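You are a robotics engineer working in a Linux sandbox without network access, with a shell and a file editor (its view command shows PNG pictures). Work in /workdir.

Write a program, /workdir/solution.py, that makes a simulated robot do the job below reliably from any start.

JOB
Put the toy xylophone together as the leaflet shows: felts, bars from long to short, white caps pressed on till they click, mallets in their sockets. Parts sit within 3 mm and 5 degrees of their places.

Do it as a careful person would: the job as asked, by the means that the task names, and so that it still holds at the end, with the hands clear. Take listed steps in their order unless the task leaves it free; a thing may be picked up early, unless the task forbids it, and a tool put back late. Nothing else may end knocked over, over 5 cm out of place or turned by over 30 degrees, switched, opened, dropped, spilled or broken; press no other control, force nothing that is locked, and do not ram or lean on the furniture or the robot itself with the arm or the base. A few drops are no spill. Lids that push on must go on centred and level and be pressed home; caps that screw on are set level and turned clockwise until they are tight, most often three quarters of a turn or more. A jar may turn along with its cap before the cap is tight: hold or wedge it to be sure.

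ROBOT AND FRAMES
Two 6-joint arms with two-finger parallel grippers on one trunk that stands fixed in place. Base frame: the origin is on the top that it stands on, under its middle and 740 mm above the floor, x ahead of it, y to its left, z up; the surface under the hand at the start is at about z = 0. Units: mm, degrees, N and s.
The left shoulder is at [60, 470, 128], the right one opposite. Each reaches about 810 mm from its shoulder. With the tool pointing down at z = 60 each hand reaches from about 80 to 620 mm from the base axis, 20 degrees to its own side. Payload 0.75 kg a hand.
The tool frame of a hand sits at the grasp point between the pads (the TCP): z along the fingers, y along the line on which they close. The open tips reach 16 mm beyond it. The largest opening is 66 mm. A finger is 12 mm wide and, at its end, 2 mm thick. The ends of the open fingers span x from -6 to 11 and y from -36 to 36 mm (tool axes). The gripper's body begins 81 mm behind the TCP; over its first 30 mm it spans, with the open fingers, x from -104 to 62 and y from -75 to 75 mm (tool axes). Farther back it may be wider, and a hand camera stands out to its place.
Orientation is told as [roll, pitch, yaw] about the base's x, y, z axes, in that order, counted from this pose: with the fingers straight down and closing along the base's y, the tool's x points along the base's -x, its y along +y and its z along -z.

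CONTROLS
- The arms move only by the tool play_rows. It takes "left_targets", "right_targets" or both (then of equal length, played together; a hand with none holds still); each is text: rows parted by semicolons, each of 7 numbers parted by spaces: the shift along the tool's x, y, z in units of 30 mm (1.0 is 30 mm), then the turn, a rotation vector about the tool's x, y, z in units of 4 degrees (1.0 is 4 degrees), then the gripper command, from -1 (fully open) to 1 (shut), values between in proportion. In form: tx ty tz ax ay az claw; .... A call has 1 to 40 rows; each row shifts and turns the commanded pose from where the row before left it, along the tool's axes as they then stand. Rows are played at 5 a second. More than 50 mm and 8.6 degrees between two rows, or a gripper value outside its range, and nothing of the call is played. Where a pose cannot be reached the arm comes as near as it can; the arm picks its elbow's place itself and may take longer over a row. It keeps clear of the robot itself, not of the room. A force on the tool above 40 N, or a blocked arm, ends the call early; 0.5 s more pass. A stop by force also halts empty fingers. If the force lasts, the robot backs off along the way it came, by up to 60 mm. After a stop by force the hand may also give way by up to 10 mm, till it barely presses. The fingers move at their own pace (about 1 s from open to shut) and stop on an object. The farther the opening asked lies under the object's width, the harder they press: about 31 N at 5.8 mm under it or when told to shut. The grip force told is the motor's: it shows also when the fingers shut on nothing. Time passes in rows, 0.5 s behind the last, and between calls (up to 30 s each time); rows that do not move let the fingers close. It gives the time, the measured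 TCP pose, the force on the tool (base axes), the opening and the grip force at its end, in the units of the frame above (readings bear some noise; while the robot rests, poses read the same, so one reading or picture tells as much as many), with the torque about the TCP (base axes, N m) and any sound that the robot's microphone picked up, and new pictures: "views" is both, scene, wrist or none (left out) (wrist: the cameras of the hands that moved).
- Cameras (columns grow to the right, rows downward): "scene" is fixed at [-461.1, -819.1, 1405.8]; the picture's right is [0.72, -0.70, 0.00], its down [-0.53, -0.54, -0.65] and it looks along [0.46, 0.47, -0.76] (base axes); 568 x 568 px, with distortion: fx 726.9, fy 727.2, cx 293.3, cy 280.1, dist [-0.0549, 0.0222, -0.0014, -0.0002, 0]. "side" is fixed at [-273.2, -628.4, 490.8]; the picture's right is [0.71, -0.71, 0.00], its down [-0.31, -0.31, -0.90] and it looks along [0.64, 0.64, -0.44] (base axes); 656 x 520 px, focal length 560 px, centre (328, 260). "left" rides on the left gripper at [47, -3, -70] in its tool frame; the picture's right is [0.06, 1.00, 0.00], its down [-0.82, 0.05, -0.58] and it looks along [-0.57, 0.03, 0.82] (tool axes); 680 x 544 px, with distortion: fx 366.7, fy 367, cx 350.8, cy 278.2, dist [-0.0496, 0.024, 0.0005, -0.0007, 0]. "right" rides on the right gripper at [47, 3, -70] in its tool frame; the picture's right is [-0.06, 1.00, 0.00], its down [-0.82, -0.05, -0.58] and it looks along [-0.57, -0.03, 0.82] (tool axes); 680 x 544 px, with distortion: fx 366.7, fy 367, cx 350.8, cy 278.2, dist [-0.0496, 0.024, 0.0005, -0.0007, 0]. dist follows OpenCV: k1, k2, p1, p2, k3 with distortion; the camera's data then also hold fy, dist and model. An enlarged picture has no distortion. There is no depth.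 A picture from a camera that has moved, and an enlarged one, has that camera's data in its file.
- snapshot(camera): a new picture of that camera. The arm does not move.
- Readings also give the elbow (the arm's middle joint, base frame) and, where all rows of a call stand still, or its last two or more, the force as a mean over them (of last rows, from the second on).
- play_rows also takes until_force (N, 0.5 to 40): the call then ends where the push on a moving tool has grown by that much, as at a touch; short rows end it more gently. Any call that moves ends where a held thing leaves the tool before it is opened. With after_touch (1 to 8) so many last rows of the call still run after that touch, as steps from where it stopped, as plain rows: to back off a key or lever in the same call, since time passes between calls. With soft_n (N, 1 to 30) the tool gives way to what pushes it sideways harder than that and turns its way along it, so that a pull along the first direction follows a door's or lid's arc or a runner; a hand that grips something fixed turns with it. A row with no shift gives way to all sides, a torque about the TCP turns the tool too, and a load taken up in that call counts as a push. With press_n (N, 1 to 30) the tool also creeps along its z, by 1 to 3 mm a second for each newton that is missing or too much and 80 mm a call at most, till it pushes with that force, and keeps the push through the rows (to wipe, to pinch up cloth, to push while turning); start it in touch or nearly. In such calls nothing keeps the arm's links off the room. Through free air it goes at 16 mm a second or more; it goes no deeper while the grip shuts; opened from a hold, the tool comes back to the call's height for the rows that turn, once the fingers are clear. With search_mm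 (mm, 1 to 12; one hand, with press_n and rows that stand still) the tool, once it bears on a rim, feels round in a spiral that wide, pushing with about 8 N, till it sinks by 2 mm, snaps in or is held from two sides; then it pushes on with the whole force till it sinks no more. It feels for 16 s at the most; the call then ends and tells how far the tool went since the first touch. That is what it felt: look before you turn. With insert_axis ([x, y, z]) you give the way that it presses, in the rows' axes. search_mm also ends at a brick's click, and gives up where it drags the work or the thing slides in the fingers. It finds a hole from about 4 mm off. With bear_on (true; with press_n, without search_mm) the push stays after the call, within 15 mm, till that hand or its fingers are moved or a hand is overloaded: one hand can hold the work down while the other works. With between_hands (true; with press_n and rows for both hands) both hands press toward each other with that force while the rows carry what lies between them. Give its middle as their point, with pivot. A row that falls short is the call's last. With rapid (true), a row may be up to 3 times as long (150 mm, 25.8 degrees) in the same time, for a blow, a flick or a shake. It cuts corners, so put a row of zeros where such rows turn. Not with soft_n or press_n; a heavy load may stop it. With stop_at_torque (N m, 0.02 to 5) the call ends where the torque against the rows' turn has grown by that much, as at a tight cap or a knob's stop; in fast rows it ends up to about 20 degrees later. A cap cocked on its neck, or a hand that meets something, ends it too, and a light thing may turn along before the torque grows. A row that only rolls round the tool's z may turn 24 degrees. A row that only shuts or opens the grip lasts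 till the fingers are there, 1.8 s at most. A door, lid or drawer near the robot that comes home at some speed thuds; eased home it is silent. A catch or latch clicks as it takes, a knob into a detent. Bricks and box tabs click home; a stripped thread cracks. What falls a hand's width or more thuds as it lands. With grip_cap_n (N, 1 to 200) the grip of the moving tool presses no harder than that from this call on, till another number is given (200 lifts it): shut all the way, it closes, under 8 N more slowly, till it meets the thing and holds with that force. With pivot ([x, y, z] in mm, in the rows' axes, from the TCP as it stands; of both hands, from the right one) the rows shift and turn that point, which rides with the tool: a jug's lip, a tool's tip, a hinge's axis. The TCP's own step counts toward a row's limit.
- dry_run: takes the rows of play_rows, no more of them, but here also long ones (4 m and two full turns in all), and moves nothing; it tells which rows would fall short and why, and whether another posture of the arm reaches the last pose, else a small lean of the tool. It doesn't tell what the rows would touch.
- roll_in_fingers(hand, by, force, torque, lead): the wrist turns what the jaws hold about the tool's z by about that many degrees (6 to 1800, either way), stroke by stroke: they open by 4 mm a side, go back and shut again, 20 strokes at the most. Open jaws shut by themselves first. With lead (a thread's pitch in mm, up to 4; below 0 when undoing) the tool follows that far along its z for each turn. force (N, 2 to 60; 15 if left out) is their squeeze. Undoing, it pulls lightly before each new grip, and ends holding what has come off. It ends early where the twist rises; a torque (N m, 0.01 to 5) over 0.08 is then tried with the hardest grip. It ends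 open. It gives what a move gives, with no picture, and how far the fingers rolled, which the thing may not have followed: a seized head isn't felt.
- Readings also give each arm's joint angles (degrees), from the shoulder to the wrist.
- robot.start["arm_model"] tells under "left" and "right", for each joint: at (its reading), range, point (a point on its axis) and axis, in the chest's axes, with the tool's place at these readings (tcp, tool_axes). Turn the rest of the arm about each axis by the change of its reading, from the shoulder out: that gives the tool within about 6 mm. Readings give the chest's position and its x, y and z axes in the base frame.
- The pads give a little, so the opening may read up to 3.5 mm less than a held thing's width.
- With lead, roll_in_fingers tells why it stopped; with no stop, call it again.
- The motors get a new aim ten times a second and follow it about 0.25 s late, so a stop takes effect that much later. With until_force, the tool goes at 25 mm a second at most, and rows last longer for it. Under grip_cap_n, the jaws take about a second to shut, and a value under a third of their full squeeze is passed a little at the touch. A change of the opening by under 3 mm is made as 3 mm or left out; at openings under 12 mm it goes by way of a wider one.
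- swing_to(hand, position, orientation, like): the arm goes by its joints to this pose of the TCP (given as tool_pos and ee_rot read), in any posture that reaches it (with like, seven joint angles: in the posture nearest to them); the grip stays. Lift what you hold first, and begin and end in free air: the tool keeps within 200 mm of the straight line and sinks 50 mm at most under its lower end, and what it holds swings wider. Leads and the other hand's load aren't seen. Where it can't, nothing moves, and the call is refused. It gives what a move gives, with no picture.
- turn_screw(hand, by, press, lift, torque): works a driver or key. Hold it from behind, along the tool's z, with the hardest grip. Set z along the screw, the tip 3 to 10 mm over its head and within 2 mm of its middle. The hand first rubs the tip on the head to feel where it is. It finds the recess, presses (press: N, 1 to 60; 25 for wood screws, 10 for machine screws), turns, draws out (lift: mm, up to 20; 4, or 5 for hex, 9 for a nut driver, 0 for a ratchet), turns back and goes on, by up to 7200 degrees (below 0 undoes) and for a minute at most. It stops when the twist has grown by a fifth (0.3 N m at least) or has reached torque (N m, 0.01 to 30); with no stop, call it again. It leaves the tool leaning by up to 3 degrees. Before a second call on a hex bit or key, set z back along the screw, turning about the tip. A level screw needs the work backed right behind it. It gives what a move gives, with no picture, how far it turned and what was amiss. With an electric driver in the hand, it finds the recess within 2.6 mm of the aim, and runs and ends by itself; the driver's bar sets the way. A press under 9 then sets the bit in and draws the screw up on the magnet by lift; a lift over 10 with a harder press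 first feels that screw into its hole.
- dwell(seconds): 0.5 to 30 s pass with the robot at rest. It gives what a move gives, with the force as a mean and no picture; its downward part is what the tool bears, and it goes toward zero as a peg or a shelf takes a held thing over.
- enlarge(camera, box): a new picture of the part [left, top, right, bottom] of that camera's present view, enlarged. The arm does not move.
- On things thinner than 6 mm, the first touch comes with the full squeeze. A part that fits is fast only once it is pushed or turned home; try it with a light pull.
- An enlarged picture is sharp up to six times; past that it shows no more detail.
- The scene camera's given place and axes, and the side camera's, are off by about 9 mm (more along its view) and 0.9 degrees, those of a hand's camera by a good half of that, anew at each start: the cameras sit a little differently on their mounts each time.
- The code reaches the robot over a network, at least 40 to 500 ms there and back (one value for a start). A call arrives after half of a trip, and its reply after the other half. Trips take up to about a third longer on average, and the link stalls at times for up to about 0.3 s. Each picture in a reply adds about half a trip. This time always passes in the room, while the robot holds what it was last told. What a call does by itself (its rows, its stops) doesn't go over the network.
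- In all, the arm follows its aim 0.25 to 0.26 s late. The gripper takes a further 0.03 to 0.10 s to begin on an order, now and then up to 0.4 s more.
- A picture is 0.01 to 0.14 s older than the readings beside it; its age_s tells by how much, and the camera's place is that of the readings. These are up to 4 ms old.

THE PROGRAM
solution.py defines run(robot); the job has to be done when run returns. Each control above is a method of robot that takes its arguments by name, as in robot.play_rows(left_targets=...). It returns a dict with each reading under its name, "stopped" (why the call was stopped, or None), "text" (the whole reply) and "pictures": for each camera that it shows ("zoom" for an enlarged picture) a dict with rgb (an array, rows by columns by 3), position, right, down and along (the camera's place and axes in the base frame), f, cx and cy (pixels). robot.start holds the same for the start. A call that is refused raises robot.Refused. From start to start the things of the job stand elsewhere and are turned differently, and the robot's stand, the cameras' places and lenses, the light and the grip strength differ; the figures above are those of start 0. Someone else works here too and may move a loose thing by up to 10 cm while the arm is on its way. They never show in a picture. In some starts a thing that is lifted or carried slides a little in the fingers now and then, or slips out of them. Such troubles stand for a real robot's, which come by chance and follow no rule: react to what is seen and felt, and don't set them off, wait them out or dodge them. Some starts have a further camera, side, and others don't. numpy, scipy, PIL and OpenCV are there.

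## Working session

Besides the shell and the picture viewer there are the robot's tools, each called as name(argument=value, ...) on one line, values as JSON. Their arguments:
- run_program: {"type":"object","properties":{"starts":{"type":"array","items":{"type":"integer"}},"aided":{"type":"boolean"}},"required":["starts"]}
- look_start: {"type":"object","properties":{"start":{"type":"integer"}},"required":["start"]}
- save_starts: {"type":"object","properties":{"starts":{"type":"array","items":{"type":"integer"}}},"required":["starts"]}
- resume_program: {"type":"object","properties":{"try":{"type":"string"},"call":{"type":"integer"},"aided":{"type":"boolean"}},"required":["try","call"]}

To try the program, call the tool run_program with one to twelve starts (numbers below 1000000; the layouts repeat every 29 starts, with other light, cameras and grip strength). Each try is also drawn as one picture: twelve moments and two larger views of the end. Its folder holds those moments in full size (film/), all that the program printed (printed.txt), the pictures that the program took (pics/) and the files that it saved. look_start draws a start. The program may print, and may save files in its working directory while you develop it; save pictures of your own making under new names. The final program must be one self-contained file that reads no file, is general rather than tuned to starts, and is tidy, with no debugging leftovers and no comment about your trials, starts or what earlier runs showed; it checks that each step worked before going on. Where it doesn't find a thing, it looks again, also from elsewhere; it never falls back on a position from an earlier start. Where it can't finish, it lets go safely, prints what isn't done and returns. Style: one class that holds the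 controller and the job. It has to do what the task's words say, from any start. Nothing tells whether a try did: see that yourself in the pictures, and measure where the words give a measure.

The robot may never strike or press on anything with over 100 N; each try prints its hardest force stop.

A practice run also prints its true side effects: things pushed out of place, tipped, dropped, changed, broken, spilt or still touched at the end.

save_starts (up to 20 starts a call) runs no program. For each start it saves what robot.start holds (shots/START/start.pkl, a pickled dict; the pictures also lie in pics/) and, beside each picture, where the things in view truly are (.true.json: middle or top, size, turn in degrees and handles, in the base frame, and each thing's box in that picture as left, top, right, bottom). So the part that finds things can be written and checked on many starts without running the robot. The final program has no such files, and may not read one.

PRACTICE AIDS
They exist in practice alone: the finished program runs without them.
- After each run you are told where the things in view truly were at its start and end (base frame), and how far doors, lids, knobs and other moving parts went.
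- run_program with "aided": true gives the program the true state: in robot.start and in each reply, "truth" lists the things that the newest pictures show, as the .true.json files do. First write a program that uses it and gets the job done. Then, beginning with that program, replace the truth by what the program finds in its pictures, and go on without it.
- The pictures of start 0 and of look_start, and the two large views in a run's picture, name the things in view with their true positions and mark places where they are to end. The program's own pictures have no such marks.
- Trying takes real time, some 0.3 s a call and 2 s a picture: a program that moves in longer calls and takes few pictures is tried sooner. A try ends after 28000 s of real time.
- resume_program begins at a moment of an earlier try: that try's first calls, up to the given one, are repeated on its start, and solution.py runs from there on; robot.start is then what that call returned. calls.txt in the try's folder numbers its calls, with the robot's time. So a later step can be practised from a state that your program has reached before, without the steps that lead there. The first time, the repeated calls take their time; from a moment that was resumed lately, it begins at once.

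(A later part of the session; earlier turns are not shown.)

```bash
cd /workdir && cat src/d_vision.py
```

```text
# ---------------------------------------------------------------- vision

CELL = 2.0
# Rounds of an edge fit: how far to search (pixels), and the ever tighter tolerances.
WIDE = ((30, (16, 11)), (16, (8, 5)), (8, (3, 2)), (4, (1.2, 0.8)))
NEAR = WIDE[1:]


def project(view, points):
    """Pixels of points that are given in the camera's axes."""
    x, y = (points[:, :2] / np.maximum(points[:, 2:], 1e-3)).T
    k1, k2, p1, p2 = view.dist[:4]
    square = np.minimum(x * x + y * y, 3)
    scale = 1 + k1 * square + k2 * square ** 2
    bent = np.c_[x * scale + 2 * p1 * x * y + p2 * (square + 2 * x * x),
                 y * scale + 2 * p2 * x * y + p1 * (square + 2 * y * y)]
    return bent * view.focal + view.centre


def in_sight(view, points):
    """Which points (in the camera's axes) lie in the picture and not behind a finger."""
    pixels = np.clip(project(view, points), 0, np.array(view.free.shape[::-1]) - 1).astype(int)
    return (points[:, 2] > 20) & view.free[pixels[:, 1], pixels[:, 0]]


def free_pixels(view, mount):
    free = np.zeros(view.soft.shape[:2], np.uint8)
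    free[4:-4, 4:-4] = 1
    for side in (-1, 1):
        finger = put(inv(mount), finger_corners(view.opening, side, 0.7))
        finger[:, 2] = finger[:, 2].clip(8)
        cv2.fillConvexPoly(free, cv2.convexHull(project(view, finger).astype(np.int32)), 0)
    return free > 0


def tones(colours):
    red, green, blue = np.log(np.float32(colours) + 8).T
    return np.c_[(red + green + blue) / 3, red - green, green - blue]


def tones_at(view, points):
    """The tones, against the table's, of points that are given in the camera's axes."""
    columns, rows = project(view, points).round().astype(int).T
    return tones(view.soft[rows, columns]) - view.table


def table_tone(view, usual):
    """The table's tone in this picture; the exposure changes from one picture to the next."""
    tone = tones(view.soft[view.free][::7])
    tone = tone[(norm(tone[:, 1:] - usual[1:]) < 0.1) & (abs(tone[:, 0] - usual[0]) < 0.6)]
    return np.median(tone, 0) if len(tone) > 500 else usual


def outline_points(view, shape, at, others):
    """Points on the shape's visible edges and silhouettes, and the edges' directions there."""
    to_camera = inv(view.eye) @ at
    lines = [shape.edges]
    for points, weight in shape.rounds:
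        points = points[put(to_camera, points)[:, 2] > 20]
        if len(points) > 2:
            local = put(to_camera, points)
            ring = cv2.convexHull(np.float32(local[:, :2] / local[:, 2:]), returnPoints=False)[:, 0]
            lines.append(rim(points[ring], weight).edges)
    lines = np.concatenate(lines)
    begin, run = lines[:, :3], lines[:, 3:6] - lines[:, :3]
    depth = np.maximum(put(to_camera, begin + run / 2)[:, 2], 80)
    marks = np.r_[0, np.cumsum(norm(run) * view.focal[0] / depth * lines[:, 6])]
    where = np.interp(np.arange(1, marks[-1], min(4, max(1.5, marks[-1] / 600))), marks, np.arange(len(marks)))
    index = np.minimum(where.astype(int), len(lines) - 1)
    points, along = begin[index] + run[index] * (where - index)[:, None], unit(run[index])
    keep = np.flatnonzero(in_sight(view, put(to_camera, points)))
    solids = shape.solids + [placed(inv(at), faces) for faces in others]
    keep = keep[~hidden(inv(to_camera)[:3, 3], points[keep], solids)]
    return points[keep], along[keep]


def edges_near(view, pixels, across, reach):
    """Offsets and strengths of the best edges on a line across each pixel."""
    steps = np.arange(-reach - 1, reach + 1.01, 0.5)
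    line = pixels[:, None] + steps[:, None] * across[:, None]
    aside = (across[:, ::-1] * (-1, 1))[:, None]
    left, middle, right = (cv2.remap(view.lab, np.float32(line + side * aside), None, cv2.INTER_LINEAR,
                                     borderMode=cv2.BORDER_REPLICATE) / np.float32(64) for side in (-1, 0, 1))
    mean = (left + middle + right) / 3
    slope = norm(mean[:, 2:] - mean[:, :-2])
    before, here, after = slope[:, :-2], slope[:, 1:-1], slope[:, 2:]
    peaks = np.where((here >= before) & (here > after) & (here > 0.75 * norm(left - right)[:, 2:-2]), here, 0)
    fine = np.clip(0.25 * (before - after) / np.minimum(before - 2 * here + after, -1e-6), -0.5, 0.5)
    best = np.argsort(-peaks, 1)[:, :3 if reach < 10 else 5]
    strength = np.take_along_axis(peaks, best, 1)
    return (steps[2:-2][best] + np.take_along_axis(fine, best, 1),
            strength ** 2 / (strength ** 2 + 9) * (strength > 0.8))


def fit(view, shape, guess, spread, others=(), rounds=NEAR):
    """Moves a shape from its guessed pose onto the edges in a picture.

    Gives the pose, its covariance, the share of the outline that matched and how much of it did.
    """
    at, prior = guess, np.linalg.inv(spread)
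    for reach, tolerances in rounds:
        points, along = outline_points(view, shape, at, others)
        if len(points) < 12:
            return Item(at=guess, spread=spread, share=0.0, count=0)
        to_camera = inv(view.eye) @ at
        pixels = project(view, put(to_camera, points))
        across = unit(project(view, put(to_camera, points + 0.1 * along)) - pixels)[:, ::-1] * (-1, 1)
        offsets, strengths = edges_near(view, pixels, across, reach)
        for tolerance in np.repeat(tolerances, 2):
            to_camera = inv(view.eye) @ at
            local = put(to_camera, points)
            misses = offsets - ((project(view, local) - pixels) * across).sum(1)[:, None]
            weights = strengths * np.exp(-0.5 * (misses / tolerance) ** 2)
            weights /= weights.sum(1, keepdims=True) + 0.15
            pull = np.c_[across, -(across * local[:, :2]).sum(1) / local[:, 2]] * view.focal[0] / local[:, 2:]
            pull = pull @ to_camera[:3, :3]
            slopes = np.c_[np.cross(points, pull), pull] / tolerance / 2.5
            known = slopes.T @ (slopes * weights.sum(1)[:, None]) + prior
            push = slopes.T @ (weights * misses).sum(1) / tolerance / 2.5 - prior @ untwist(inv(guess) @ at)
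            at = at @ twist(np.linalg.solve(known, push))
    matched = weights.sum()
    return Item(at=at, eye=view.eye, spread=np.linalg.inv(known), share=matched / len(points), count=matched)


def chart(views, low, high, solids=(), level=9.0):
    """The table from above, each cell from the nearest view: its colours, and where it is bare."""
    xs, ys = np.meshgrid(np.arange(low[0], high[0], CELL), np.arange(low[1], high[1], CELL))
    cells = np.c_[xs.ravel(), ys.ravel(), np.full(xs.size, level)]
    nearest, tone = np.full(xs.size, 900.0), np.zeros((xs.size, 3), np.float32)
    for view in views:
        local = put(inv(view.eye), cells)
        better = np.flatnonzero((norm(local) < nearest) & in_sight(view, local))
        better = better[~hidden(view.eye[:3, 3], cells[better], list(solids))]
        nearest[better], tone[better] = norm(local[better]), tones_at(view, local[better])
    seen, smooth = nearest < 900, cv2.blur(tone.reshape(xs.shape + (3,)), (3, 3))
    bare = (norm(smooth[..., 1:]) < 0.085) & (abs(smooth[..., 0]) < 0.7) & seen.reshape(xs.shape)
    shade, weight = (cv2.GaussianBlur(np.float32(layer), (0, 0), 10) for layer in (smooth[..., 0] * bare, bare))
    tone[:, 0] -= (shade / (weight + 0.03)).ravel()
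    likes = {colour: np.float32(np.where(seen, like, 0.2)).reshape(xs.shape)
             for colour, like in likeness(tone).items()}
    return Item(low=np.array(low), level=level, likes=likes, bare=bare)


def likeness(tone):
    """How much each tone looks like each colour; a sheen pales a colour toward white."""
    white = np.float32(COLOURS["white"][1:])
    hues, odds = tone[:, 1:] - white, {}
    for colour, (brightness, *hue) in COLOURS.items():
        hue = np.float32(hue) - white
        depth = np.clip(hues @ hue / (hue @ hue + 1e-6), *((0.65, 1.3) if norm(hue) > 0.45 else (0.95, 1.05)))
        apart = norm(hues - depth[:, None] * hue) / (0.05 + 0.07 * norm(hue))
        odds[colour] = np.exp(-0.5 * (apart ** 2 + ((tone[:, 0] - brightness) / 0.25) ** 2))
    total = sum(odds.values()) + 0.004
    return {colour: own / total for colour, own in odds.items()}


def matches(plan, part, count, least=0.2):
    """The poses at which the part's colours best fit a chart, with their scores."""
    half = int(max(max(abs(low), abs(high), wide) for _, low, high, wide in part.patches) / CELL * 1.1) + 7
    xs, ys = np.meshgrid(*[np.arange(-half, half + 1) * CELL] * 2)
    likes = [plan.likes[patch[0]] for patch in part.patches]
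    yaws = [0] if part.kind == "cap" else np.arange(0, 360 if part.kind in ("mallet", "frame") else 180, 3) * DEG
    best, turns = np.full(likes[0].shape, -1, np.float32), np.zeros(likes[0].shape)
    for yaw in yaws:
        x, y = xs * np.cos(yaw) + ys * np.sin(yaw), ys * np.cos(yaw) - xs * np.sin(yaw)
        score = 1
        for like, (_, low, high, wide) in zip(likes, part.patches):
            out = np.maximum(np.maximum(low - x, x - high), abs(y) - wide)
            inner, ring = out <= 0, (out > 3) & (out <= 11)
            kernel = np.float32(inner / inner.sum() - ring / ring.sum())
            score = np.minimum(score, cv2.filter2D(like, -1, kernel, borderType=cv2.BORDER_REPLICATE))
        if part.kind == "cap" and plan.level < PLATE_TOP:
            around = cv2.filter2D(plan.likes["table"], -1, np.float32(ring / ring.sum()))
            score = np.minimum(score, np.minimum(1.3 * around, cv2.erode(likes[0], np.ones((2, 2)))))
        turns[score > best] = yaw
        best = np.maximum(best, score)
    found = []
    while len(found) < count and best.max() > least:
        row, column = np.unravel_index(best.argmax(), best.shape)
        place = plan.low + CELL * np.array([column, row])
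        at = flat(*place, part.height + plan.level - part.level, turns[row, column])
        found.append(Item(at=at, score=best.max()))
        low, high = min(patch[1] for patch in part.patches), max(patch[2] for patch in part.patches)
        claim = put(at, corners((1.6 * low - 8, 1.6 * high + 8), (-18, 18), (0,)))[:, :2]
        cv2.fillConvexPoly(best, cv2.convexHull(np.int32((claim - plan.low) / CELL)), -1)
    return found


def coloured(view, part, at):
    """How well the part's colours show where it is said to be, from 0 to 1."""
    shares = []
    for colour, low, high, wide in part.patches:
        spots = corners(np.linspace(low + 4, high - 4, 15), (-0.6 * wide, 0.6 * wide), (min(wide / 3, 2.5),))
        local = put(inv(view.eye) @ at, spots)
        local = local[in_sight(view, local)]
        if len(local) > 5:
            shares.append(likeness(tones_at(view, local))[colour].mean())
    return min(shares, default=0.0)


def pinned(view, part, guess, spread, others=(), rounds=WIDE):
    """The best fit from a guess; a frame is also tried the other way round and a pin further."""
    found = fit(view, part.shape, guess, spread, others, rounds)
    if part.kind == "frame" and rounds is WIDE:
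        turned = fit(view, part.shape, guess @ flat(yaw=np.pi), spread, others, rounds)
        found = turned if turned.share > found.share + 0.03 else found
        slid = max((fit(view, part.shape, found.at @ flat(step), spread, others) for step in (-38, 38)),
                   key=lambda item: item.share)
        found = slid if slid.share > found.share + 0.03 else found
    return found


def best_views(views, part, at, others, count=3):
    """The views that show most of a part's outline at this pose."""
    return sorted(views, key=lambda view: -len(outline_points(view, part.shape, at, others)[0]))[:count]


def true_caps(views, part, found, others):
    """Scores white spots by how well they show a cap's outline; gives them with the best first."""
    for match in found:
        spread = doubt(match.at, match.at, 1, (5, 5, 1))
        shares = [fit(view, part.shape, match.at, spread, others).share
                  for view in best_views(views, part, match.at, others)]
        match.score *= np.mean(sorted(shares)[-2:])
    return sorted(found, key=lambda match: -match.score)


def postures(part, at):
    """The ways in which a part that shows at this pose may be lying."""
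    if part.kind == "cap":
        ways = [at] + [at @ flat(yaw=yaw * DEG) @ pose(rot(y=90 * DEG)) for yaw in range(0, 360, 30)]
        return [shifted(way, z=up) for way in ways for up in ((0,) if at[2, 3] < PLATE_TOP else (-3, 7))]
    if part.kind == "frame":
        return [at]
    ways = [at, shifted(at, z=-8), shifted(at, z=8)] + [at @ pose(rot(y=slope * DEG)) for slope in (-12, 12)]
    return ways + [shifted(at, z=7) @ pose(rot(x=roll * DEG)) for roll in (-20, 20, 90) if part.kind == "bar"]


def tipped(part, at):
    """Whether a bar or a cap lies on its side at this pose."""
    return part.kind in ("bar", "cap") and abs(at[2, 2]) < 0.6


def overturned(part):
    return part.kind == "cap" and part.at[2, 2] < 0.6


def hole_shows(fits, end):
    """Above 0 if this end (1 or -1) of a fitted cap is darker in its middle than to both sides of it."""
    contrasts = []
    spots = circle(1, 7 * end, count=6)[:, None] + np.r_[circle(4.2, 0, count=16), np.zeros((1, 3))]
    for view, found in fits:
        to_camera = inv(view.eye) @ found.at
        local = put(to_camera, spots.reshape(-1, 3))
        if -end * to_camera[:3, 2] @ unit(to_camera[:3, 3]) > 0.35 and in_sight(view, local).all():
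            shades = tones_at(view, local)[:, 0].reshape(len(spots), -1)
            sides = np.percentile(np.minimum(shades[:, :8], shades[:, 8:16]), 65, axis=1)
            contrasts.append((sides - shades[:, 16]).max() - 0.04)
    return np.mean(contrasts or [0])


def agreed(views, part, guess, others):
    """Fits a part in one view after the other; gives how well they all agree, and its pose."""
    upright = flat(*guess[:3, 3])
    turns, shifts = dict(frame=((0.5, 0.5, 5), (10, 10, 2)), cap=((1, 1, 12), (7, 7, 3))).get(
        part.kind, ((9, 9, 5), (9, 9, 7)))
    at, spread, rounds, fits = guess, doubt(guess, upright, turns, shifts), WIDE, []
    for view in views:
        found = pinned(view, part, at, spread, others, rounds)
        if found.count > 0:
            at, rounds, spread = found.at, NEAR, found.spread + doubt(found.at, upright, 0.4, 1.5)
            fits.append((view, found))
    if not fits or min(found.share for _, found in fits) < LOCKED - 0.15:
        return 0.0, None
    if part.kind != "frame" and max(coloured(view, part, at) for view in views) < 0.3:
        return 0.0, None
    if part.kind == "cap" and hole_shows(fits, 1) > hole_shows(fits, -1):
        at = at @ pose(rot(y=np.pi))
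    return sum((found.share - LOCKED) * found.count for _, found in fits), at


def calibrated(sights, start):
    """Joint offsets and camera mounts of both arms, and the frame's place, from views of the frame."""
    scale = np.r_[np.tile(np.r_[np.array([1.5, 0.6, 0.6, 3, 3, 3, 0.5, 0.5, 0.5]) * DEG, 4, 4, 8], 2), 50, 50, 0.3]
    whiten = [np.linalg.inv(np.linalg.cholesky(found.spread + doubt(found.at, found.eye, 0.12, 0.6)))
              for _, found in sights]
    seen = [inv(found.at) @ found.eye for _, found in sights]

    def unpack(values):
        values = values * scale
        errors = {hand: values[12 * i:12 * i + 12] for i, hand in enumerate(HANDS)}
        return errors, start @ flat(values[24], values[25], 0, values[26])

    def misses(values):
        errors, place = unpack(values)
        return [weight @ untwist(eye @ inv(true_eye(view, errors[view.hand])) @ place)
                for (view, _), eye, weight in zip(sights, seen, whiten)]

    best = least_squares(lambda values: np.concatenate(misses(values) + [values]), np.zeros(27))
    best = least_squares(lambda values: np.concatenate([miss / np.sqrt(1 + norm(miss) / 4) for miss in misses(values)]
                                                       + [values]), best.x)
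    return (*unpack(best.x), norm(np.array(misses(best.x))))


def true_eye(view, errors):
    return forward(view.hand, view.q + errors[:6]) @ view.mount @ twist(errors[6:])
```

```bash
cd /workdir && cat src/e_job.py
```

```text
# ---------------------------------------------------------------- the job

LOCKED = 0.6            # the share of an outline that must match in a picture
LOOK_BACK = 95.0        # how far before a grip the hand first looks at a part
HOVER = 30.0            # how far above a grip or the pins it takes its last look
GAPE = 12.0             # how much wider than a part the fingers open
AREA = ((-80, -540), (780, 780))        # the corners of what is charted


class Assembler:
    """Drives both arms and builds the xylophone. A step that goes wrong raises RuntimeError."""

    def __init__(self, robot):
        self.robot, self.reading = robot, robot.start
        self.errors = {hand: np.zeros(12) for hand in HANDS}    # offsets of the joints, then of the camera
        self.usual_tone, self.chance = {}, np.random.default_rng(1)
        self.frame, self.leaflet = frame(), leaflet()
        self.parts = ([felt(i) for i in range(2)] + [bar(i) for i in range(8)]
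                      + [cap(i) for i in range(8)] + [mallet(i) for i in range(2)])
        self.screens = own_body()               # solids that hide parts of the table
        self.walls, self.decoys = [], []        # the table's ends; places of what only looks like a cap
        self.room = bounds() + own_body()       # all solids that stand still
        self.open_table = None                  # for each cell of the chart, the free room around it
        self.working, self.way, self.held, self.clicked = HANDS[0], None, None, False

    # ------------------------------------------------------------ readings and motion

    def act(self, control, **arguments):
        try:
            self.reading = getattr(self.robot, control)(**arguments)
        except self.robot.Refused as refusal:
            raise RuntimeError(f"refused: {refusal}") from None
        self.clicked |= any(sound in str(self.reading.get("heard")) for sound in ("snap", "click"))
        if self.reading["stopped"]:
            raise RuntimeError(f"stopped: {self.reading['stopped']}")

    def joints(self, hand):
        turn = Rotation.from_euler("xyz", self.reading[hand + "_ee_rot"], degrees=True).as_matrix()
        q = backward(hand, pose(turn @ DOWN, self.reading[hand + "_tool_pos"]))
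        return np.delete(self.reading[hand + "_joint angles"], 2) * mirror(hand) * DEG if q is None else q

    def tool(self, hand):
        """Where the tool truly is."""
        return forward(hand, self.joints(hand) + self.errors[hand][:6])

    def opening(self, hand):
        return self.reading[hand + "_grip_width"]

    def posture(self, hand, tool):
        q = backward(hand, tool)
        if q is None:
            raise RuntimeError("out of reach")
        return q

    def swing(self, hand, q):
        """Commands the joints, as they read, to q."""
        q = np.clip(q, LOWEST, HIGHEST)
        tool = forward(hand, q)
        angles = Rotation.from_matrix(tool[:3, :3] @ DOWN).as_euler("xyz", degrees=True)
        self.act("swing_to", hand=hand, position=tool[:3, 3].tolist(), orientation=angles.tolist(),
                 like=np.insert(q * mirror(hand) / DEG, 2, 0).tolist())

    def reach(self, hand, q):
        """Brings the joints truly to q, allowing for their offsets and friction."""
        q = q - self.errors[hand][:6]
        self.swing(hand, q + trailing(hand, q, q - self.joints(hand)))

    def move(self, hand, tool):
        self.reach(hand, self.posture(hand, tool))

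    def travel(self, hand, tool):
        """Goes to a pose of the tool by a way that is free."""
        here = self.joints(hand) + self.errors[hand][:6]
        for goal in self.route(hand, here, self.posture(hand, tool)):
            pieces = int(abs((goal - here) / (30, 30, 30, 50, 40, 100)).max() / DEG) + 1
            for q in np.linspace(here, goal, pieces + 1)[1:]:
                self.reach(hand, q)
            here = goal

    def rise(self, hand, height):
        """Goes straight up from where the tool is, as far as it can."""
        start = self.tool(hand)
        for step in np.linspace(0, height, int(height / 45) + 2)[1:]:
            q = backward(hand, shifted(start, z=step))
            if leeway(q) > 2:
                self.reach(hand, q)

    def glide(self, hand, goal, lead, entry=0.0, give=4.5):
        """Lowers the tool in short steps, keeping its lead point on the line down to the goal.

        Below the height entry it stops at a click, or where it trails the command by give more
        than in free air; it then takes the push off. Gives the height at which it ended.
        """
        q = self.posture(hand, goal)
        lag = trailing(hand, q, q - self.posture(hand, shifted(goal, z=8))) - self.errors[hand][:6]
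        target = put(goal, lead)
        level = height = put(self.tool(hand), lead)[2] - target[2]
        bias, easy, turn, slack = np.zeros(2), np.zeros(2), np.eye(3), 0.0

        def command(aside, up):
            aim = pose(turn @ goal[:3, :3], target + (*aside, up)) @ inv(pose(place=lead))
            self.swing(hand, self.posture(hand, aim) + lag)
            return self.tool(hand)

        while height > 0.4:
            level -= min(max(height, 1), np.clip(min(abs(height - entry), height + 3) / 2.5, 2, 6))
            tool = command(bias, level)
            miss = put(tool, lead) - target
            height = miss[2]
            held_up, free = height - level - slack, height > entry + 1.5
            if held_up > (12 if free else give) or self.clicked or norm(self.reading[hand + "_force"]) > 33:
                command(easy, height - slack)
                break
            if free and (held_up < 2.5 or height > entry + 12):
                slack = height - level
                turn = rot(*0.5 * Rotation.from_matrix(goal[:3, :3] @ tool[:3, :3].T).as_rotvec()) @ turn
            bias = bias - (0.5 if height > entry - 2 else 0.3) * miss[:2]
            easy = bias if held_up < 2 else easy
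        return height

    def grip(self, hand, opening):
        self.act("play_rows", **{hand + "_targets": ";".join([f"0 0 0 0 0 0 {1 - opening / 33:.3f}"] * 3)})

    def park(self):
        self.travel(self.working, pose(DOWN, (280, 440 * SIDE[self.working], 300)))

    def engage(self, hand):
        """Gives the work to one hand; the other one waits at its side of the table."""
        if self.working != hand:
            self.park()
        self.working = hand

    # ------------------------------------------------------------ seeing

    def look(self, hand):
        picture = self.robot.snapshot(camera=hand)["pictures"][hand]
        rgb, q = np.asarray(picture["rgb"]), self.joints(hand)
        axes = Rotation.from_matrix(np.array([picture["right"], picture["down"], picture["along"]]).T)
        lab = cv2.cvtColor(np.float32(rgb) / 255, cv2.COLOR_RGB2Lab)
        view = Item(hand=hand, q=q, opening=self.opening(hand),
                    mount=inv(forward(hand, q)) @ pose(axes.as_matrix(), picture["position"]),
                    focal=np.array([picture["f"], picture.get("fy", picture["f"])]),
                    centre=np.array([picture["cx"], picture["cy"]]) - 0.5, dist=picture.get("dist", [0] * 5),
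                    soft=cv2.GaussianBlur(rgb, (0, 0), 0.8), lab=np.int16(cv2.GaussianBlur(lab, (0, 0), 0.7) * 64))
        return self.settle(view)

    def settle(self, view):
        """Brings a view up to date with what is known of its camera."""
        errors = self.errors[view.hand]
        view.eye, view.free = true_eye(view, errors), free_pixels(view, view.mount @ twist(errors[6:]))
        if view.hand in self.usual_tone:
            view.table = table_tone(view, self.usual_tone[view.hand])
        return view

    def pan(self, hand, place):
        """Pictures all round from one place above the table; they also tell the table's tone."""
        views = []
        for yaw in range(-100, 201, 50):
            self.travel(hand, pose(rot(z=-SIDE[hand] * yaw * DEG) @ DOWN, place))
            views.append(self.look(hand))
        self.usual_tone[hand] = np.median([tones(view.soft[:150:3, ::3].reshape(-1, 3)) for view in views], (0, 1))
        return [self.settle(view) for view in views]

    def tour(self, hand, at, length, distance, count):
        """Pictures of one place from several sides; viewpoints that the arm does not get to are left out."""
        views = []
        for tool in self.viewpoints(hand, at, length, distance, count):
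            try:
                self.engage(hand)
                self.travel(hand, tool)
                views.append(self.look(hand))
            except RuntimeError as trouble:
                print(f"on the way to a viewpoint: {trouble}")
        return views

    def survey(self):
        """Looks over the whole table, calibrates the arms and finds everything."""
        views = []
        for x, y, z in ((290, 300, 330), (360, 250, 300)):
            for hand in HANDS:
                self.travel(hand, pose(DOWN, (x, y * SIDE[hand], z)))
            for hand in HANDS:
                views += self.pan(hand, (x, y * SIDE[hand], z))
            sights = self.first_sights(views)
            if sights:
                break
        else:
            raise RuntimeError("the frame is not in sight")
        self.map_room(views)
        self.working, close = HANDS[1], []
        for hand in HANDS:
            unmatched = self.tour(hand, self.frame.at, 110, 160, 7)
            close += unmatched
            for _ in range(2):
                tried = [(view, self.spot(view, self.frame, doubt(self.frame.at, view.eye, 1.0, (6, 6, 9))))
                         for view in unmatched]
                sights += [(view, found) for view, found in tried if found]
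                unmatched = [view for view, found in tried if not found]
                self.calibrate(sights, views + close)
            views += self.tour(hand, flat(600, 390 * SIDE[hand]), 30, 230, 3)
        self.frame.lost = False
        self.find_parts(views + close, self.map_room(views))

    def first_sights(self, views):
        """Finds the frame in the pictures of the uncalibrated cameras, and calibrates on them."""
        for rough in matches(chart(views, *AREA), self.frame, 3, 0.1):
            middle, sights = rough.at[:2, 3], []
            for view in views:
                if in_sight(view, put(inv(view.eye) @ flat(*middle), circle(80, 10))).mean() > 0.35:
                    for match in matches(chart([view], middle - 260, middle + 260), self.frame, 1, 0.1):
                        found = pinned(view, self.frame, match.at, doubt(match.at, match.at, 3, 12))
                        sights += [(view, found)] * int(found.share > LOCKED + 0.03)
            if sights:
                self.calibrate(sights, views)
                return sights
        return []

    def calibrate(self, sights, views):
        """Fits both arms to the sights of the frame, leaving out those that disagree."""
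        while True:
            last = sights[-1][1].at
            self.errors, self.frame.at, misfits = calibrated(sights, flat(*last[:2, 3], 0, heading(last)))
            if misfits.max() < 8 or len(sights) < 3:
                break
            del sights[misfits.argmax()]
        for view in views:
            self.settle(view)

    def map_room(self, views):
        """Finds the leaflet and the ends of the table; gives the chart of what lies between."""
        plan, sheet, found = chart(views, *AREA), self.leaflet, []
        for match in matches(plan, sheet, 3):
            guess = match.at if match.at[:2, 1] @ match.at[:2, 3] > 0 else match.at @ flat(yaw=np.pi)
            for view in best_views(views, sheet, guess, []):
                seen = fit(view, sheet.shape, guess, doubt(guess, guess, (0.7, 0.7, 4), (20, 12, 3)), [], WIDE)
                found.append((seen.share ** 2 * seen.count * match.score, seen.at))
        self.screens = own_body()
        if found:
            sheet.at = max(found, key=lambda item: item[0])[1]
            stand = np.r_[corners((-216, 216), (-9, 190), (0,)), corners((-216, 216), (143, 160), (264,))]
            self.screens.append(solid(put(sheet.at, stand)))
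        plan = chart(views, *AREA, self.screens)
        table = cv2.morphologyEx(np.uint8(plan.bare), cv2.MORPH_OPEN, np.ones((15, 15)))
        ahead, left = (plan.low[axis] + CELL * np.flatnonzero(table.sum(axis) * CELL > 200).max() for axis in (0, 1))
        self.walls = list(np.array([[[-1, 0, 0, ahead]], [[0, -1, 0, left - 10]], [[0, 0.7, 0.7, 0.7 * 500]]]))
        self.room = bounds() + self.screens + self.walls
        return plan

    def find_parts(self, views, plan):
        """Gives each part its pose; like parts go to the seats that lie in the same order."""
        for part in self.parts:
            for match in matches(plan, part, 1, 0.05) if part.kind == "bar" else ():
                part.at, part.lost = match.at, bool(match.score < 0.35)
        for kind, axis in (("felt", 0), ("mallet", 0), ("cap", 1)):
            alike = [part for part in self.parts if part.kind == kind]
            found = matches(plan, alike[0], len(alike), 0.3)
            if kind == "cap":
                found = true_caps(views, alike[0], matches(plan, alike[0], 20), self.screens + self.solids())
            for part, match in zip(sorted(alike, key=lambda part: self.seat(part)[axis, 3]),
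                                   sorted(found[:len(alike)], key=lambda match: match.at[axis, 3])):
                part.at, part.lost = match.at, kind == "cap" and bool(match.score < 0.45)
            if not any(part.lost for part in alike):
                self.decoys += [match.at for match in found[len(alike):]]
        table = cv2.medianBlur(np.uint8(plan.bare), 7)

        def paint(part, at, border, bare):
            _, low, high, wide = part.patches[0]
            patch = put(at, corners((low - border, high + border), (-wide - border, wide + border), (0,)))[:, :2]
            cv2.fillConvexPoly(table, cv2.convexHull(np.int32((patch - plan.low) / CELL)), bare)

        for part in self.parts:
            if not part.lost and part.kind in ("bar", "cap"):
                paint(part, part.at, 16, 1)
        for part in self.parts:
            if part.kind == "bar":
                paint(part, self.seat(part), 12, 0)
        self.open_table = cv2.distanceTransform(table, cv2.DIST_L2, 3) * CELL

    def seat(self, part):
        return self.frame.at @ part.seat

    def built(self, weight):
        """The frame with all that sits on it; the weight is that of these parts' edges."""
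        seated = [part for part in self.parts if part.done]
        shape = joined(self.frame.shape, *(moved(part.seat, part.shape, weight) for part in seated))
        bars = [(part.patches[0][0], part.seat[0, 3] - 12, part.seat[0, 3] + 12, part.patches[0][2])
                for part in seated if part.kind == "bar"]
        whole = thing("frame", "frame", shape, 0.0, bars[::3] or self.frame.patches)
        whole.at, whole.level = self.frame.at, 45.0 if bars else 9.0
        return whole

    def solids(self, *without):
        """The solids of the frame with what sits on it, and of the loose parts."""
        things = [part for part in self.parts if not part.lost and not part.done]
        return [placed(item.at, faces) for item in things + [self.built(0)]
                if item.at is not None and item.name not in [other.name for other in without]
                for faces in item.shape.solids]

    def spot(self, view, part, spread):
        """The part in this picture, at its known pose or else close by; None if it is not there."""
        others, middle = self.solids(part), part.at[:2, 3]

        def guesses():
            yield from ((part.at, spread, rounds) for rounds in (NEAR, WIDE))
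            if not tipped(part, part.at):
                yield from ((part.at @ flat(y=aside), spread, NEAR) for aside in (-8, 8))
                for match in matches(chart([view], middle - 300, middle + 300, self.screens), part, 6):
                    if norm(match.at[:2, 3] - middle) < 130 and self.unclaimed(part, match.at):
                        yield match.at, doubt(match.at, match.at, (1, 1, 4), (8, 8, 3)), WIDE

        for guess, doubts, rounds in guesses():
            found = pinned(view, part, guess, doubts, others, rounds)
            if found.share > LOCKED - 0.08 * tipped(part, guess) and found.count > 25:
                if part is self.frame or tipped(part, guess) or coloured(view, part, found.at) > 0.3:
                    return found
        return None

    def possible(self, part, at):
        """Whether a part can lie at this pose: on the table, inside nothing, and not in mid-air."""
        points = put(at, part.balls[:, :3])
        within = (at[:2, 3] > AREA[0]).all() and gaps(at[None, :3, 3], self.walls).min() > -50
        return (within and points[:, 2].min() > 0 and gaps(points, self.screens).min() > -3
                and -3 < gaps(points, self.room[:1] + self.solids(part)).min() < 18)

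    def unclaimed(self, part, at):
        """Whether nothing like the part is known to be at this pose, nor has it twice been missed there."""
        places = [self.seat(other) if other.done else other.at for other in self.parts
                  if other is not part and other.patches == part.patches and (other.done or not other.lost)]
        places += self.decoys * (part.kind == "cap")
        return (all(norm(put(place, part.balls[:, :3])[:, :2] - at[:2, 3]).min() > 12 for place in places)
                and sum(norm(place[:2, 3] - at[:2, 3]) < 14 for place in part.missed) < 2)

    def free_hands(self, y):
        """The hands that hold nothing, the one on this side of the table first."""
        hands = [hand for hand in HANDS if not self.held or self.held.hand != hand]
        return sorted(hands, key=lambda hand: -SIDE[hand] * y)

    def search(self, part):
        """Looks for a lost part from all sides around its last place, then ever farther from there."""
        last = (self.frame.at if part.at is None else part.at)[:2, 3]
        regions = sorted(corners((130, 380, 620), (-380, -130, 130, 420)), key=lambda xy: norm(xy - last))
        for index, middle in enumerate([last] + regions):
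            for hand in self.free_hands(middle[1]):
                views = self.tour(hand, flat(*middle), 30, 230, 3 if index else 4)
                if views and self.pick_out(part, views, middle) and part.kind == "cap":
                    self.confirm(part)
                if not part.lost:
                    return
                if views and index:
                    break
        raise RuntimeError(f"the {part.name} is nowhere to be seen")

    def confirm(self, part):
        """Looks closely at a cap that was picked out from afar: whether it is one, and which way up."""
        for hand in self.free_hands(part.at[1, 3]):
            views = self.tour(hand, flat(*part.at[:3, 3] - (0, 0, 32)), 0, 150, 5)
            if views:
                part.lost = not self.pick_out(part, views, part.at[:2, 3], 40)
                return

    def pick_out(self, part, views, middle, reach=300):
        """Finds a part in these views, however it has come to lie; tells whether it did."""
        sought, small = self.built(0.5) if part is self.frame else part, part.kind == "cap"
        others, best = self.screens + self.solids(part), (0.0, None)
        places = [[part.at if part is self.frame else self.seat(part)]]
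        for level in (sought.level,) if part is self.frame else (9.0, 47.0):
            plan = chart(views, middle - reach, middle + reach, others if small else self.screens, level)
            found = [match for match in matches(plan, sought, 20 if small else 3) if self.unclaimed(part, match.at)]
            if small:
                found = true_caps(views, part, [match for match in found if self.possible(part, match.at)], others)
            places += [postures(sought, match.at) for match in found[:3]]
        for guesses in places:
            near = best_views(views, sought, guesses[0], others, 5 if small else 3)
            for guess in guesses:
                score, at = agreed(near, sought, guess, others)
                if at is not None and part is not self.frame:
                    score *= 10 if self.seated(part, at) else self.possible(part, at)
                best = max(best, (score, at), key=lambda one: one[0])
        if best[1] is not None:
            part.at, part.lost = best[1], False
        return best[1] is not None
```

```bash
cd /workdir && cat src/f_plan.py src/dev.py
```

```text
    # ------------------------------------------------------------ planning

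    def carried(self, hand):
        """Balls over the hand and what it holds, in the tool's axes."""
        balls = hand_balls(round(self.opening(hand)))
        if self.held and self.held.hand == hand:
            own = self.held.part.balls
            balls = np.r_[balls, np.c_[put(self.held.at, own[:, :3]), own[:, 3]]]
        return balls

    def route(self, hand, start, goal):
        """Postures that lead from start to goal with room to spare."""
        balls, solids = self.carried(hand), self.room + self.solids()
        ends = np.minimum(*(clearance(hand, q, balls, solids) for q in (start, goal)))
        chance, detours = np.random.default_rng(0), []
        for q, back, up in product((start, (start + goal) / 2, goal), (0, 70, 160), (40, 100, 180)):
            inward = shifted(forward(hand, q), -back * np.cos(q[0]), -back * np.sin(q[0]), up)
            detours.append(backward(hand, inward))
        for wanted, nearer, count, spread in ((24, 3, 80, 0.22), (10, 6, 0, 0), (10, 6, 300, 0.45)):
            margins = np.minimum(wanted, ends - nearer)

            def roomy(q):
                return (clearance(hand, q, balls, solids) > margins).all()

            detours += [start + (goal - start) * chance.random(6) + chance.normal((0, -0.35, 0, 0, 0, 0), spread)
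                        for _ in range(count)]
            detours += [q + chance.normal(0, spread / 2, 6) for q in (start, goal) * (count // 4)]
            way = shortest_way([start, goal] + [q for q in detours if unfolded(q) and roomy(q)], roomy)
            if way:
                return way
        raise RuntimeError("there is no free way")

    def strain(self, hand, tools, opening, solids):
        """How awkward it is for the hand to work at these poses; infinite if it cannot."""
        tool = tools[0]
        if tool[2, 2] > -np.cos(72 * DEG):
            return np.inf
        postures = [backward(hand, one) for one in tools]
        play = min(map(leeway, postures))
        if play < 4 or min(q[1] for q in postures) < -45 * DEG:
            return np.inf
        span = max(norm(links(hand, q)[2] - shoulder(hand)) for q in postures)
        wrist = min(q[4] for q in postures) / DEG
        if span > 598 or wrist < 10 or np.ptp(postures, axis=0).max() > 1:
            return np.inf
        spare = np.inf
        for q in postures:
            room = clearance(hand, q, hand_balls(opening), solids)
            if room.min() < 0:
                return np.inf
            spare = min(spare, room[1:].min())
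        excess = np.array([np.arccos(min(1, -tool[2, 2])) / (28 * DEG), -2 * tool[2, 0], (span - 520) / 40,
                           (span - 582) / 6, (32 - wrist) / 8, (14 - play) / 3.5])
        return (excess.clip(0) ** 2).sum() + 18 / (1 + spare)

    def viewpoints(self, hand, at, length, distance, count):
        """Poses that look at a thing of about this half length, from postures as unlike as can be."""
        chance, solids, choices = self.chance, self.room + self.solids(), []
        for _ in range(600):
            turn = rot(*chance.normal(0, 0.35, 2), 0) @ rot(z=chance.uniform(-np.pi, np.pi)) @ DOWN
            target = put(at, (chance.uniform(-length, length), 0, 30))
            tool = pose(turn, target - turn @ (-20, 0, distance + chance.uniform(-30, 30)))
            if tool[0, 3] > 40 and tool[2, 3] > 150:
                if self.strain(hand, [tool, shifted(tool, 25, z=-25)], 66, solids) < 6:
                    choices.append((backward(hand, tool) * (2, 2, 2, 2, 2, 1), tool))
        chosen = choices[:1]
        while 0 < len(chosen) < min(count, len(choices)):
            chosen.append(max(choices, key=lambda one: min(norm(one[0] - q) for q, _ in chosen)))
        return [tool for _, tool in sorted(chosen, key=lambda one: one[0][5])]

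    def access(self, hand, part, at, grip, solids, picking):
        """The least strain, and the tool's pose, with which this grip reaches the part at this pose.

        A flat part can be picked up with the tool tilted across it: it turns to the pads as they close.
        """
        best, yielding = (np.inf, None), picking and part.kind in ("bar", "felt")
        for tilt, turn in product((0, 6, -6, 11, -11) if yielding else (0,), part.turns):
            tool = at @ turn @ pose(rot(x=tilt * DEG), (0, 0, abs(tilt) / 18)) @ grip
            askew = 300 * tool[2, 1] ** 2 + abs(tilt) / 2
            if abs(tool[2, 1]) < (0.55 if yielding else 0.14) and askew < best[0]:
                far = tool @ flat(z=-LOOK_BACK) if picking else shifted(tool, z=part.entry + HOVER + 20)
                tools = [shifted(tool, z=1.5), shifted(tool, z=HOVER), far]
                cost = self.strain(hand, tools, part.width + (GAPE if picking else 8), solids)
                best = min(best, (cost + askew, tool), key=lambda one: one[0])
        return best

    def plan(self, part):
        """The next carry of a part: hand, pose to grip it, and where to put it (None for its seat)."""
        for wall in self.walls:     # a wall stands some way behind whatever lies on the table
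            wall[0, 3] += max(0, 26 - gaps(put(part.at, part.balls[:, :3]), [wall]).min())
        solids = self.room + self.solids(part)
        picks, places = ([Item(hand=hand, grip=grip, tool=tool, cost=cost + dislike(part, hand, grip))
                          for hand, grip in product(HANDS, part.grasps)
                          for cost, tool in [self.access(hand, part, at, grip, solids, picking)]]
                         for picking, at in ((True, part.at), (False, self.seat(part))))
        cost, pick = min(((a.cost + b.cost, a) for a, b in zip(picks, places)), key=lambda one: one[0])
        best = Item(cost=cost, hand=pick.hand, grip=pick.grip, tool=pick.tool, stop=None)
        picks, places = (sorted((way for way in ways if way.cost < np.inf), key=lambda way: way.cost)[:count]
                         for ways, count in ((picks, 5), (places, 14 if overturned(part) else 5)))
        if picks and places and cost > picks[0].cost + places[0].cost + 9:
            best = self.relay(part, picks, places, solids, best)
        if best.cost == np.inf:
            part.lost = True
            raise RuntimeError("neither hand can bring it to its place")
        return best

    def relay(self, part, picks, places, solids, best):
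        """Looks for a stop at which a change of grip or hand is easier than the best plan so far.

        As a last resort it takes one from which a further stop is needed.
        """
        def cost_at(stop, way, picking):
            return way.cost + self.access(way.hand, part, stop, way.grip, solids, picking)[0]

        enough = picks[0].cost + places[0].cost + (17.5 if part.kind == "mallet" else 10)
        for stop in self.stops(part, solids, 60 if best.cost < np.inf else 400):
            first, pick = min(((cost_at(stop, way, False) + 7, way) for way in picks), key=lambda one: one[0])
            if first + places[0].cost < best.cost:
                cost = first + min(80, *(cost_at(stop, way, True) for way in places))
                if cost < best.cost:
                    best = Item(cost=cost, hand=pick.hand, grip=pick.grip, tool=pick.tool, stop=stop)
            if best.cost < enough:
                break
        return best

    def crowded(self, part, at):
        """Whether bars that go on before a part would overhang the fingers' way to it at this pose."""
        before = [other for other in takewhile(lambda one: one is not part, self.parts) if other.kind == "bar"]
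        solids = [placed(self.seat(other), faces) for other in before for faces in other.shape.solids]
        return bool(solids) and gaps(np.array([(*at[:2, 3], 40)]), solids).min() < part.width / 2 + 20

    def stops(self, part, solids, count):
        """Free places on the table where the part can wait for another grip, the handiest first."""
        chance, rests = np.random.default_rng(len(part.failed)), part.rests if overturned(part) else part.rests[:1]
        xs, ys, yaws = chance.uniform((50, -330, -np.pi), (480, 330, np.pi), (30000, 3)).T
        points = np.c_[xs, ys][:, None] + np.c_[np.cos(yaws), np.sin(yaws)][:, None] * part.balls[:, :1]
        cells = np.int32((points - AREA[0]) / CELL).clip(0)
        room = (self.open_table[cells[..., 1], cells[..., 0]] - part.balls[:, 3]).min(1)
        order = np.argsort(np.hypot(xs - 170, 1.5 * ys) + 8 * (24 - room).clip(0) + chance.exponential(250, len(xs)))
        for index in order[room[order] > 8]:
            at = flat(xs[index], ys[index], yaw=yaws[index]) @ rests[index % len(rests)]
            spare = gaps(put(at, part.balls[:, :3]), solids[1:]).min(1) - part.balls[:, 3]
            if spare.min() > 10 and not self.crowded(part, at):
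                count -= 1
                yield at
            if not count:
                return


# ======================================================================== dev only
import pickle, time, traceback, sys
np.set_printoptions(precision=1, suppress=True, linewidth=200)
_fit = fit
LOG = open('log.txt', 'w', buffering=1)
def log(*a): print(*a, file=LOG)
def fit(view, shape, guess, spread, others=(), rounds=NEAR):
    r = _fit(view, shape, guess, spread, others, rounds)
    if hasattr(view, 'n') and not getattr(view, 'quiet', 0):
        d = untwist(inv(guess) @ r.at); sd = np.sqrt(np.diag(r.spread))
        log('   fit', view.n, 'frame' if len(shape.solids) > 9 else 'part ', len(rounds), 'share %.2f n %d' % (r.share, r.count), 'd', d[:3] / DEG, d[3:], 'sd', np.array2string(np.r_[sd[:3] / DEG, sd[3:]], precision=2))
        view.fits.append((shape, r.at, list(others), r.share, guess, spread))
    return r
class Dev(Assembler):
    calls = 0; pics = 0; last = None; trace = None
    def act(self, control, **a):
        self.calls += 1
        try: Assembler.act(self, control, **a)
        finally:
            r = self.reading; extra = {k: v for k, v in r.items() if v and k != 'stops so far' and not k.startswith(('left_', 'right_', 'chest')) and k not in ('t', 'text', 'pictures') and 'joints allow' not in k}
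            if extra: log('   EXTRA', self.calls, extra)
            if control != 'swing_to':
                h = self.working or 'left'; log('   %d %s' % (self.calls, control), 'w', r[h + '_grip_width'], 'F', r[h + '_force'], self.tool(h)[:3, 3])
            if self.trace is not None: self.trace.append((self.tool(a['hand']), self.aim, self.joints(a['hand']), r[a['hand'] + '_force']))
    aim = None
    def swing(self, hand, q): self.aim = np.clip(q, LOWEST, HIGHEST); Assembler.swing(self, hand, q)
    def flush(self):
        v = self.last
        if v is not None:
            d = {k: x for k, x in vars(v).items() if k not in ('soft', 'lab', 'rgb', 'free')}; d['usual'] = self.usual_tone.get(v.hand); d['errors'] = self.errors[v.hand]
            pickle.dump({k: [(vars(f[0]),) + f[1:] for f in x] if k == 'fits' else x for k, x in d.items()}, open('p%03d.pkl' % v.n, 'wb')); cv2.imwrite('p%03d.png' % v.n, v.rgb[:, :, ::-1]); del v.rgb
        self.last = None
    def look(self, hand):
        self.flush(); self.calls += 1; self.pics += 1
        snap = self.robot.snapshot; got = []
        class Tap:
            def snapshot(_, **k): got.append(snap(**k)); return got[0]
        robot, self.robot = self.robot, Tap()
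        try: v = Assembler.look(self, hand)
        finally: self.robot = robot
        v.rgb = np.asarray(got[0]['pictures'][hand]['rgb']); v.n = self.pics; v.fits = []; v.quiet = self.open_table is None; self.last = v
        return v
    def glide(self, hand, goal, lead, entry=0.0, *a, **k):
        self.trace = []
        try: return Assembler.glide(self, hand, goal, lead, entry, *a, **k)
        finally:
            T, self.trace = self.trace, None
            E = np.array([put(t[0], lead) - put(goal, lead) for t in T]); C = np.array([put(forward(hand, t[1] + self.errors[hand][:6]), lead) - put(goal, lead) for t in T])
            if len(T):
                i = np.argmin(abs(E[:, 2] - entry)); ang = Rotation.from_matrix(T[i][0][:3, :3] @ goal[:3, :3].T).as_rotvec() / DEG
                log('   glide', hand, goal[:3, 3], 'entry %.0f end %.1f' % (entry, E[-1, 2]), 'miss', E[i, :2], 'ang', np.array2string(ang, precision=2), 'q', T[i][2] / DEG)
                log('      z ', E[:, 2]); log('      lag', E[:, 2] - C[:, 2]); log('      xy', norm(E[:, :2])); log('      Fz', np.array([t[3][2] for t in T]))
                pickle.dump((hand, goal, entry, lead, self.errors[hand], T), open('g%04d.pkl' % self.calls, 'wb'))
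    def plan(self, part):
        w = Assembler.plan(self, part); log('  plan', part.name, w.hand, 'cost %.1f lean %.0f' % (w.cost, np.arccos(-w.tool[2, 2]) / DEG), 'at', part.at[:3, 3], 'stop', None if w.stop is None else w.stop[:3, 3]); return w
    def calibrate(self, sights, views):
        n = len(sights); Assembler.calibrate(self, sights, views)
        log('calib', n, len(sights), self.frame.at[:2, 3], '%.2f' % (heading(self.frame.at) / DEG), *[np.r_[e[:9] / DEG, e[9:]] for e in self.errors.values()])
    def check(self, hand, part):
        try: Assembler.check(self, hand, part)
        finally: log('  check', part.name, not part.lost, self.clicked)
    def guarded(self, f, part):
        try: return f(self, part)
        except RuntimeError as e: log('TROUBLE', part.name, 'call', self.calls, 'pic', self.pics, e); self.save('t%04d' % self.calls); raise
    def advance(self, part): return self.guarded(Assembler.advance, part)
    def search(self, part): return self.guarded(Assembler.search, part)
    def make_room(self, part): log('  make_room', part.name); return self.guarded(Assembler.make_room, part)
    def recover(self):
        log('  recover', bool(self.held), self.opening(self.working), self.tool(self.working)[:3, 3])
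        try: Assembler.recover(self)
        except RuntimeError as e: log('TROUBLE in recover', 'call', self.calls, 'pic', self.pics, e); raise
    def pick_out(self, part, views, *a):
        for v in views: v.quiet = 1
        r = Assembler.pick_out(self, part, views, *a); log('  pick_out', part.name, [v.n for v in views], r, None if part.at is None else (part.at[:3, 3], part.at[2, :3]))
        if r: views[-1].fits.append((part.shape, part.at, [], 0, None, None))
        return r
    def topple(self, part): log('  topple', part.name); Assembler.topple(self, part)
    def push_home(self, part): log('  push_home', part.name); Assembler.push_home(self, part)
    def save(self, name):
        self.flush(); pickle.dump({k: v for k, v in vars(self).items() if k not in ('robot', 'reading')}, open(name + '.pkl', 'wb'))
    def persist(self, step, part):
        i = [p is part for p in self.parts].index(True)
        if part.done: return True
        if i >= STOP: raise SystemExit
        self.save(('s%02d' if step == self.advance else 'm%02d') % i); log('PART', i, part.name, 'call', self.calls, 't', self.reading['t'], time.strftime('%X'))
        return Assembler.persist(self, step, part)
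    def survey(self):
        if RESUME:
            d = pickle.load(open('/workdir/runs/' + RESUME + '.pkl', 'rb')); fresh = self.parts; vars(self).update(d)
            for p, f in zip(self.parts, fresh): vars(p).update({k: v for k, v in vars(f).items() if k not in ('at', 'done', 'lost', 'stuck', 'failed', 'missed')})
            self.frame.lost = False; self.screens = own_body() + [self.room[-4]]; self.room = bounds() + own_body() + self.room[-4:]; self.walls = self.room[-3:]
            for p in self.parts + [self.frame]: vars(p).setdefault('stuck', 0); vars(p).setdefault('failed', []); vars(p).setdefault('missed', [])
            return
        Assembler.survey(self); self.save('sur'); log('survey', [(p.name, 'LOST' * p.lost, None if p.at is None else p.at[:2, 3].round()) for p in self.parts], self.room[-3][0, 3], self.room[-2][0, 3])
def print(*a, file=LOG): __builtins__['print'](*a, file=file) if isinstance(__builtins__, dict) else __builtins__.print(*a, file=file)
def run(robot):
    job = Dev(robot)
    try: job.work()
    except SystemExit: pass
    except Exception: log(traceback.format_exc())
    job.save('send'); log('END call', job.calls, 'done', sum(p.done for p in job.parts)); print('done', sum(p.done for p in job.parts), file=sys.stdout)
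```

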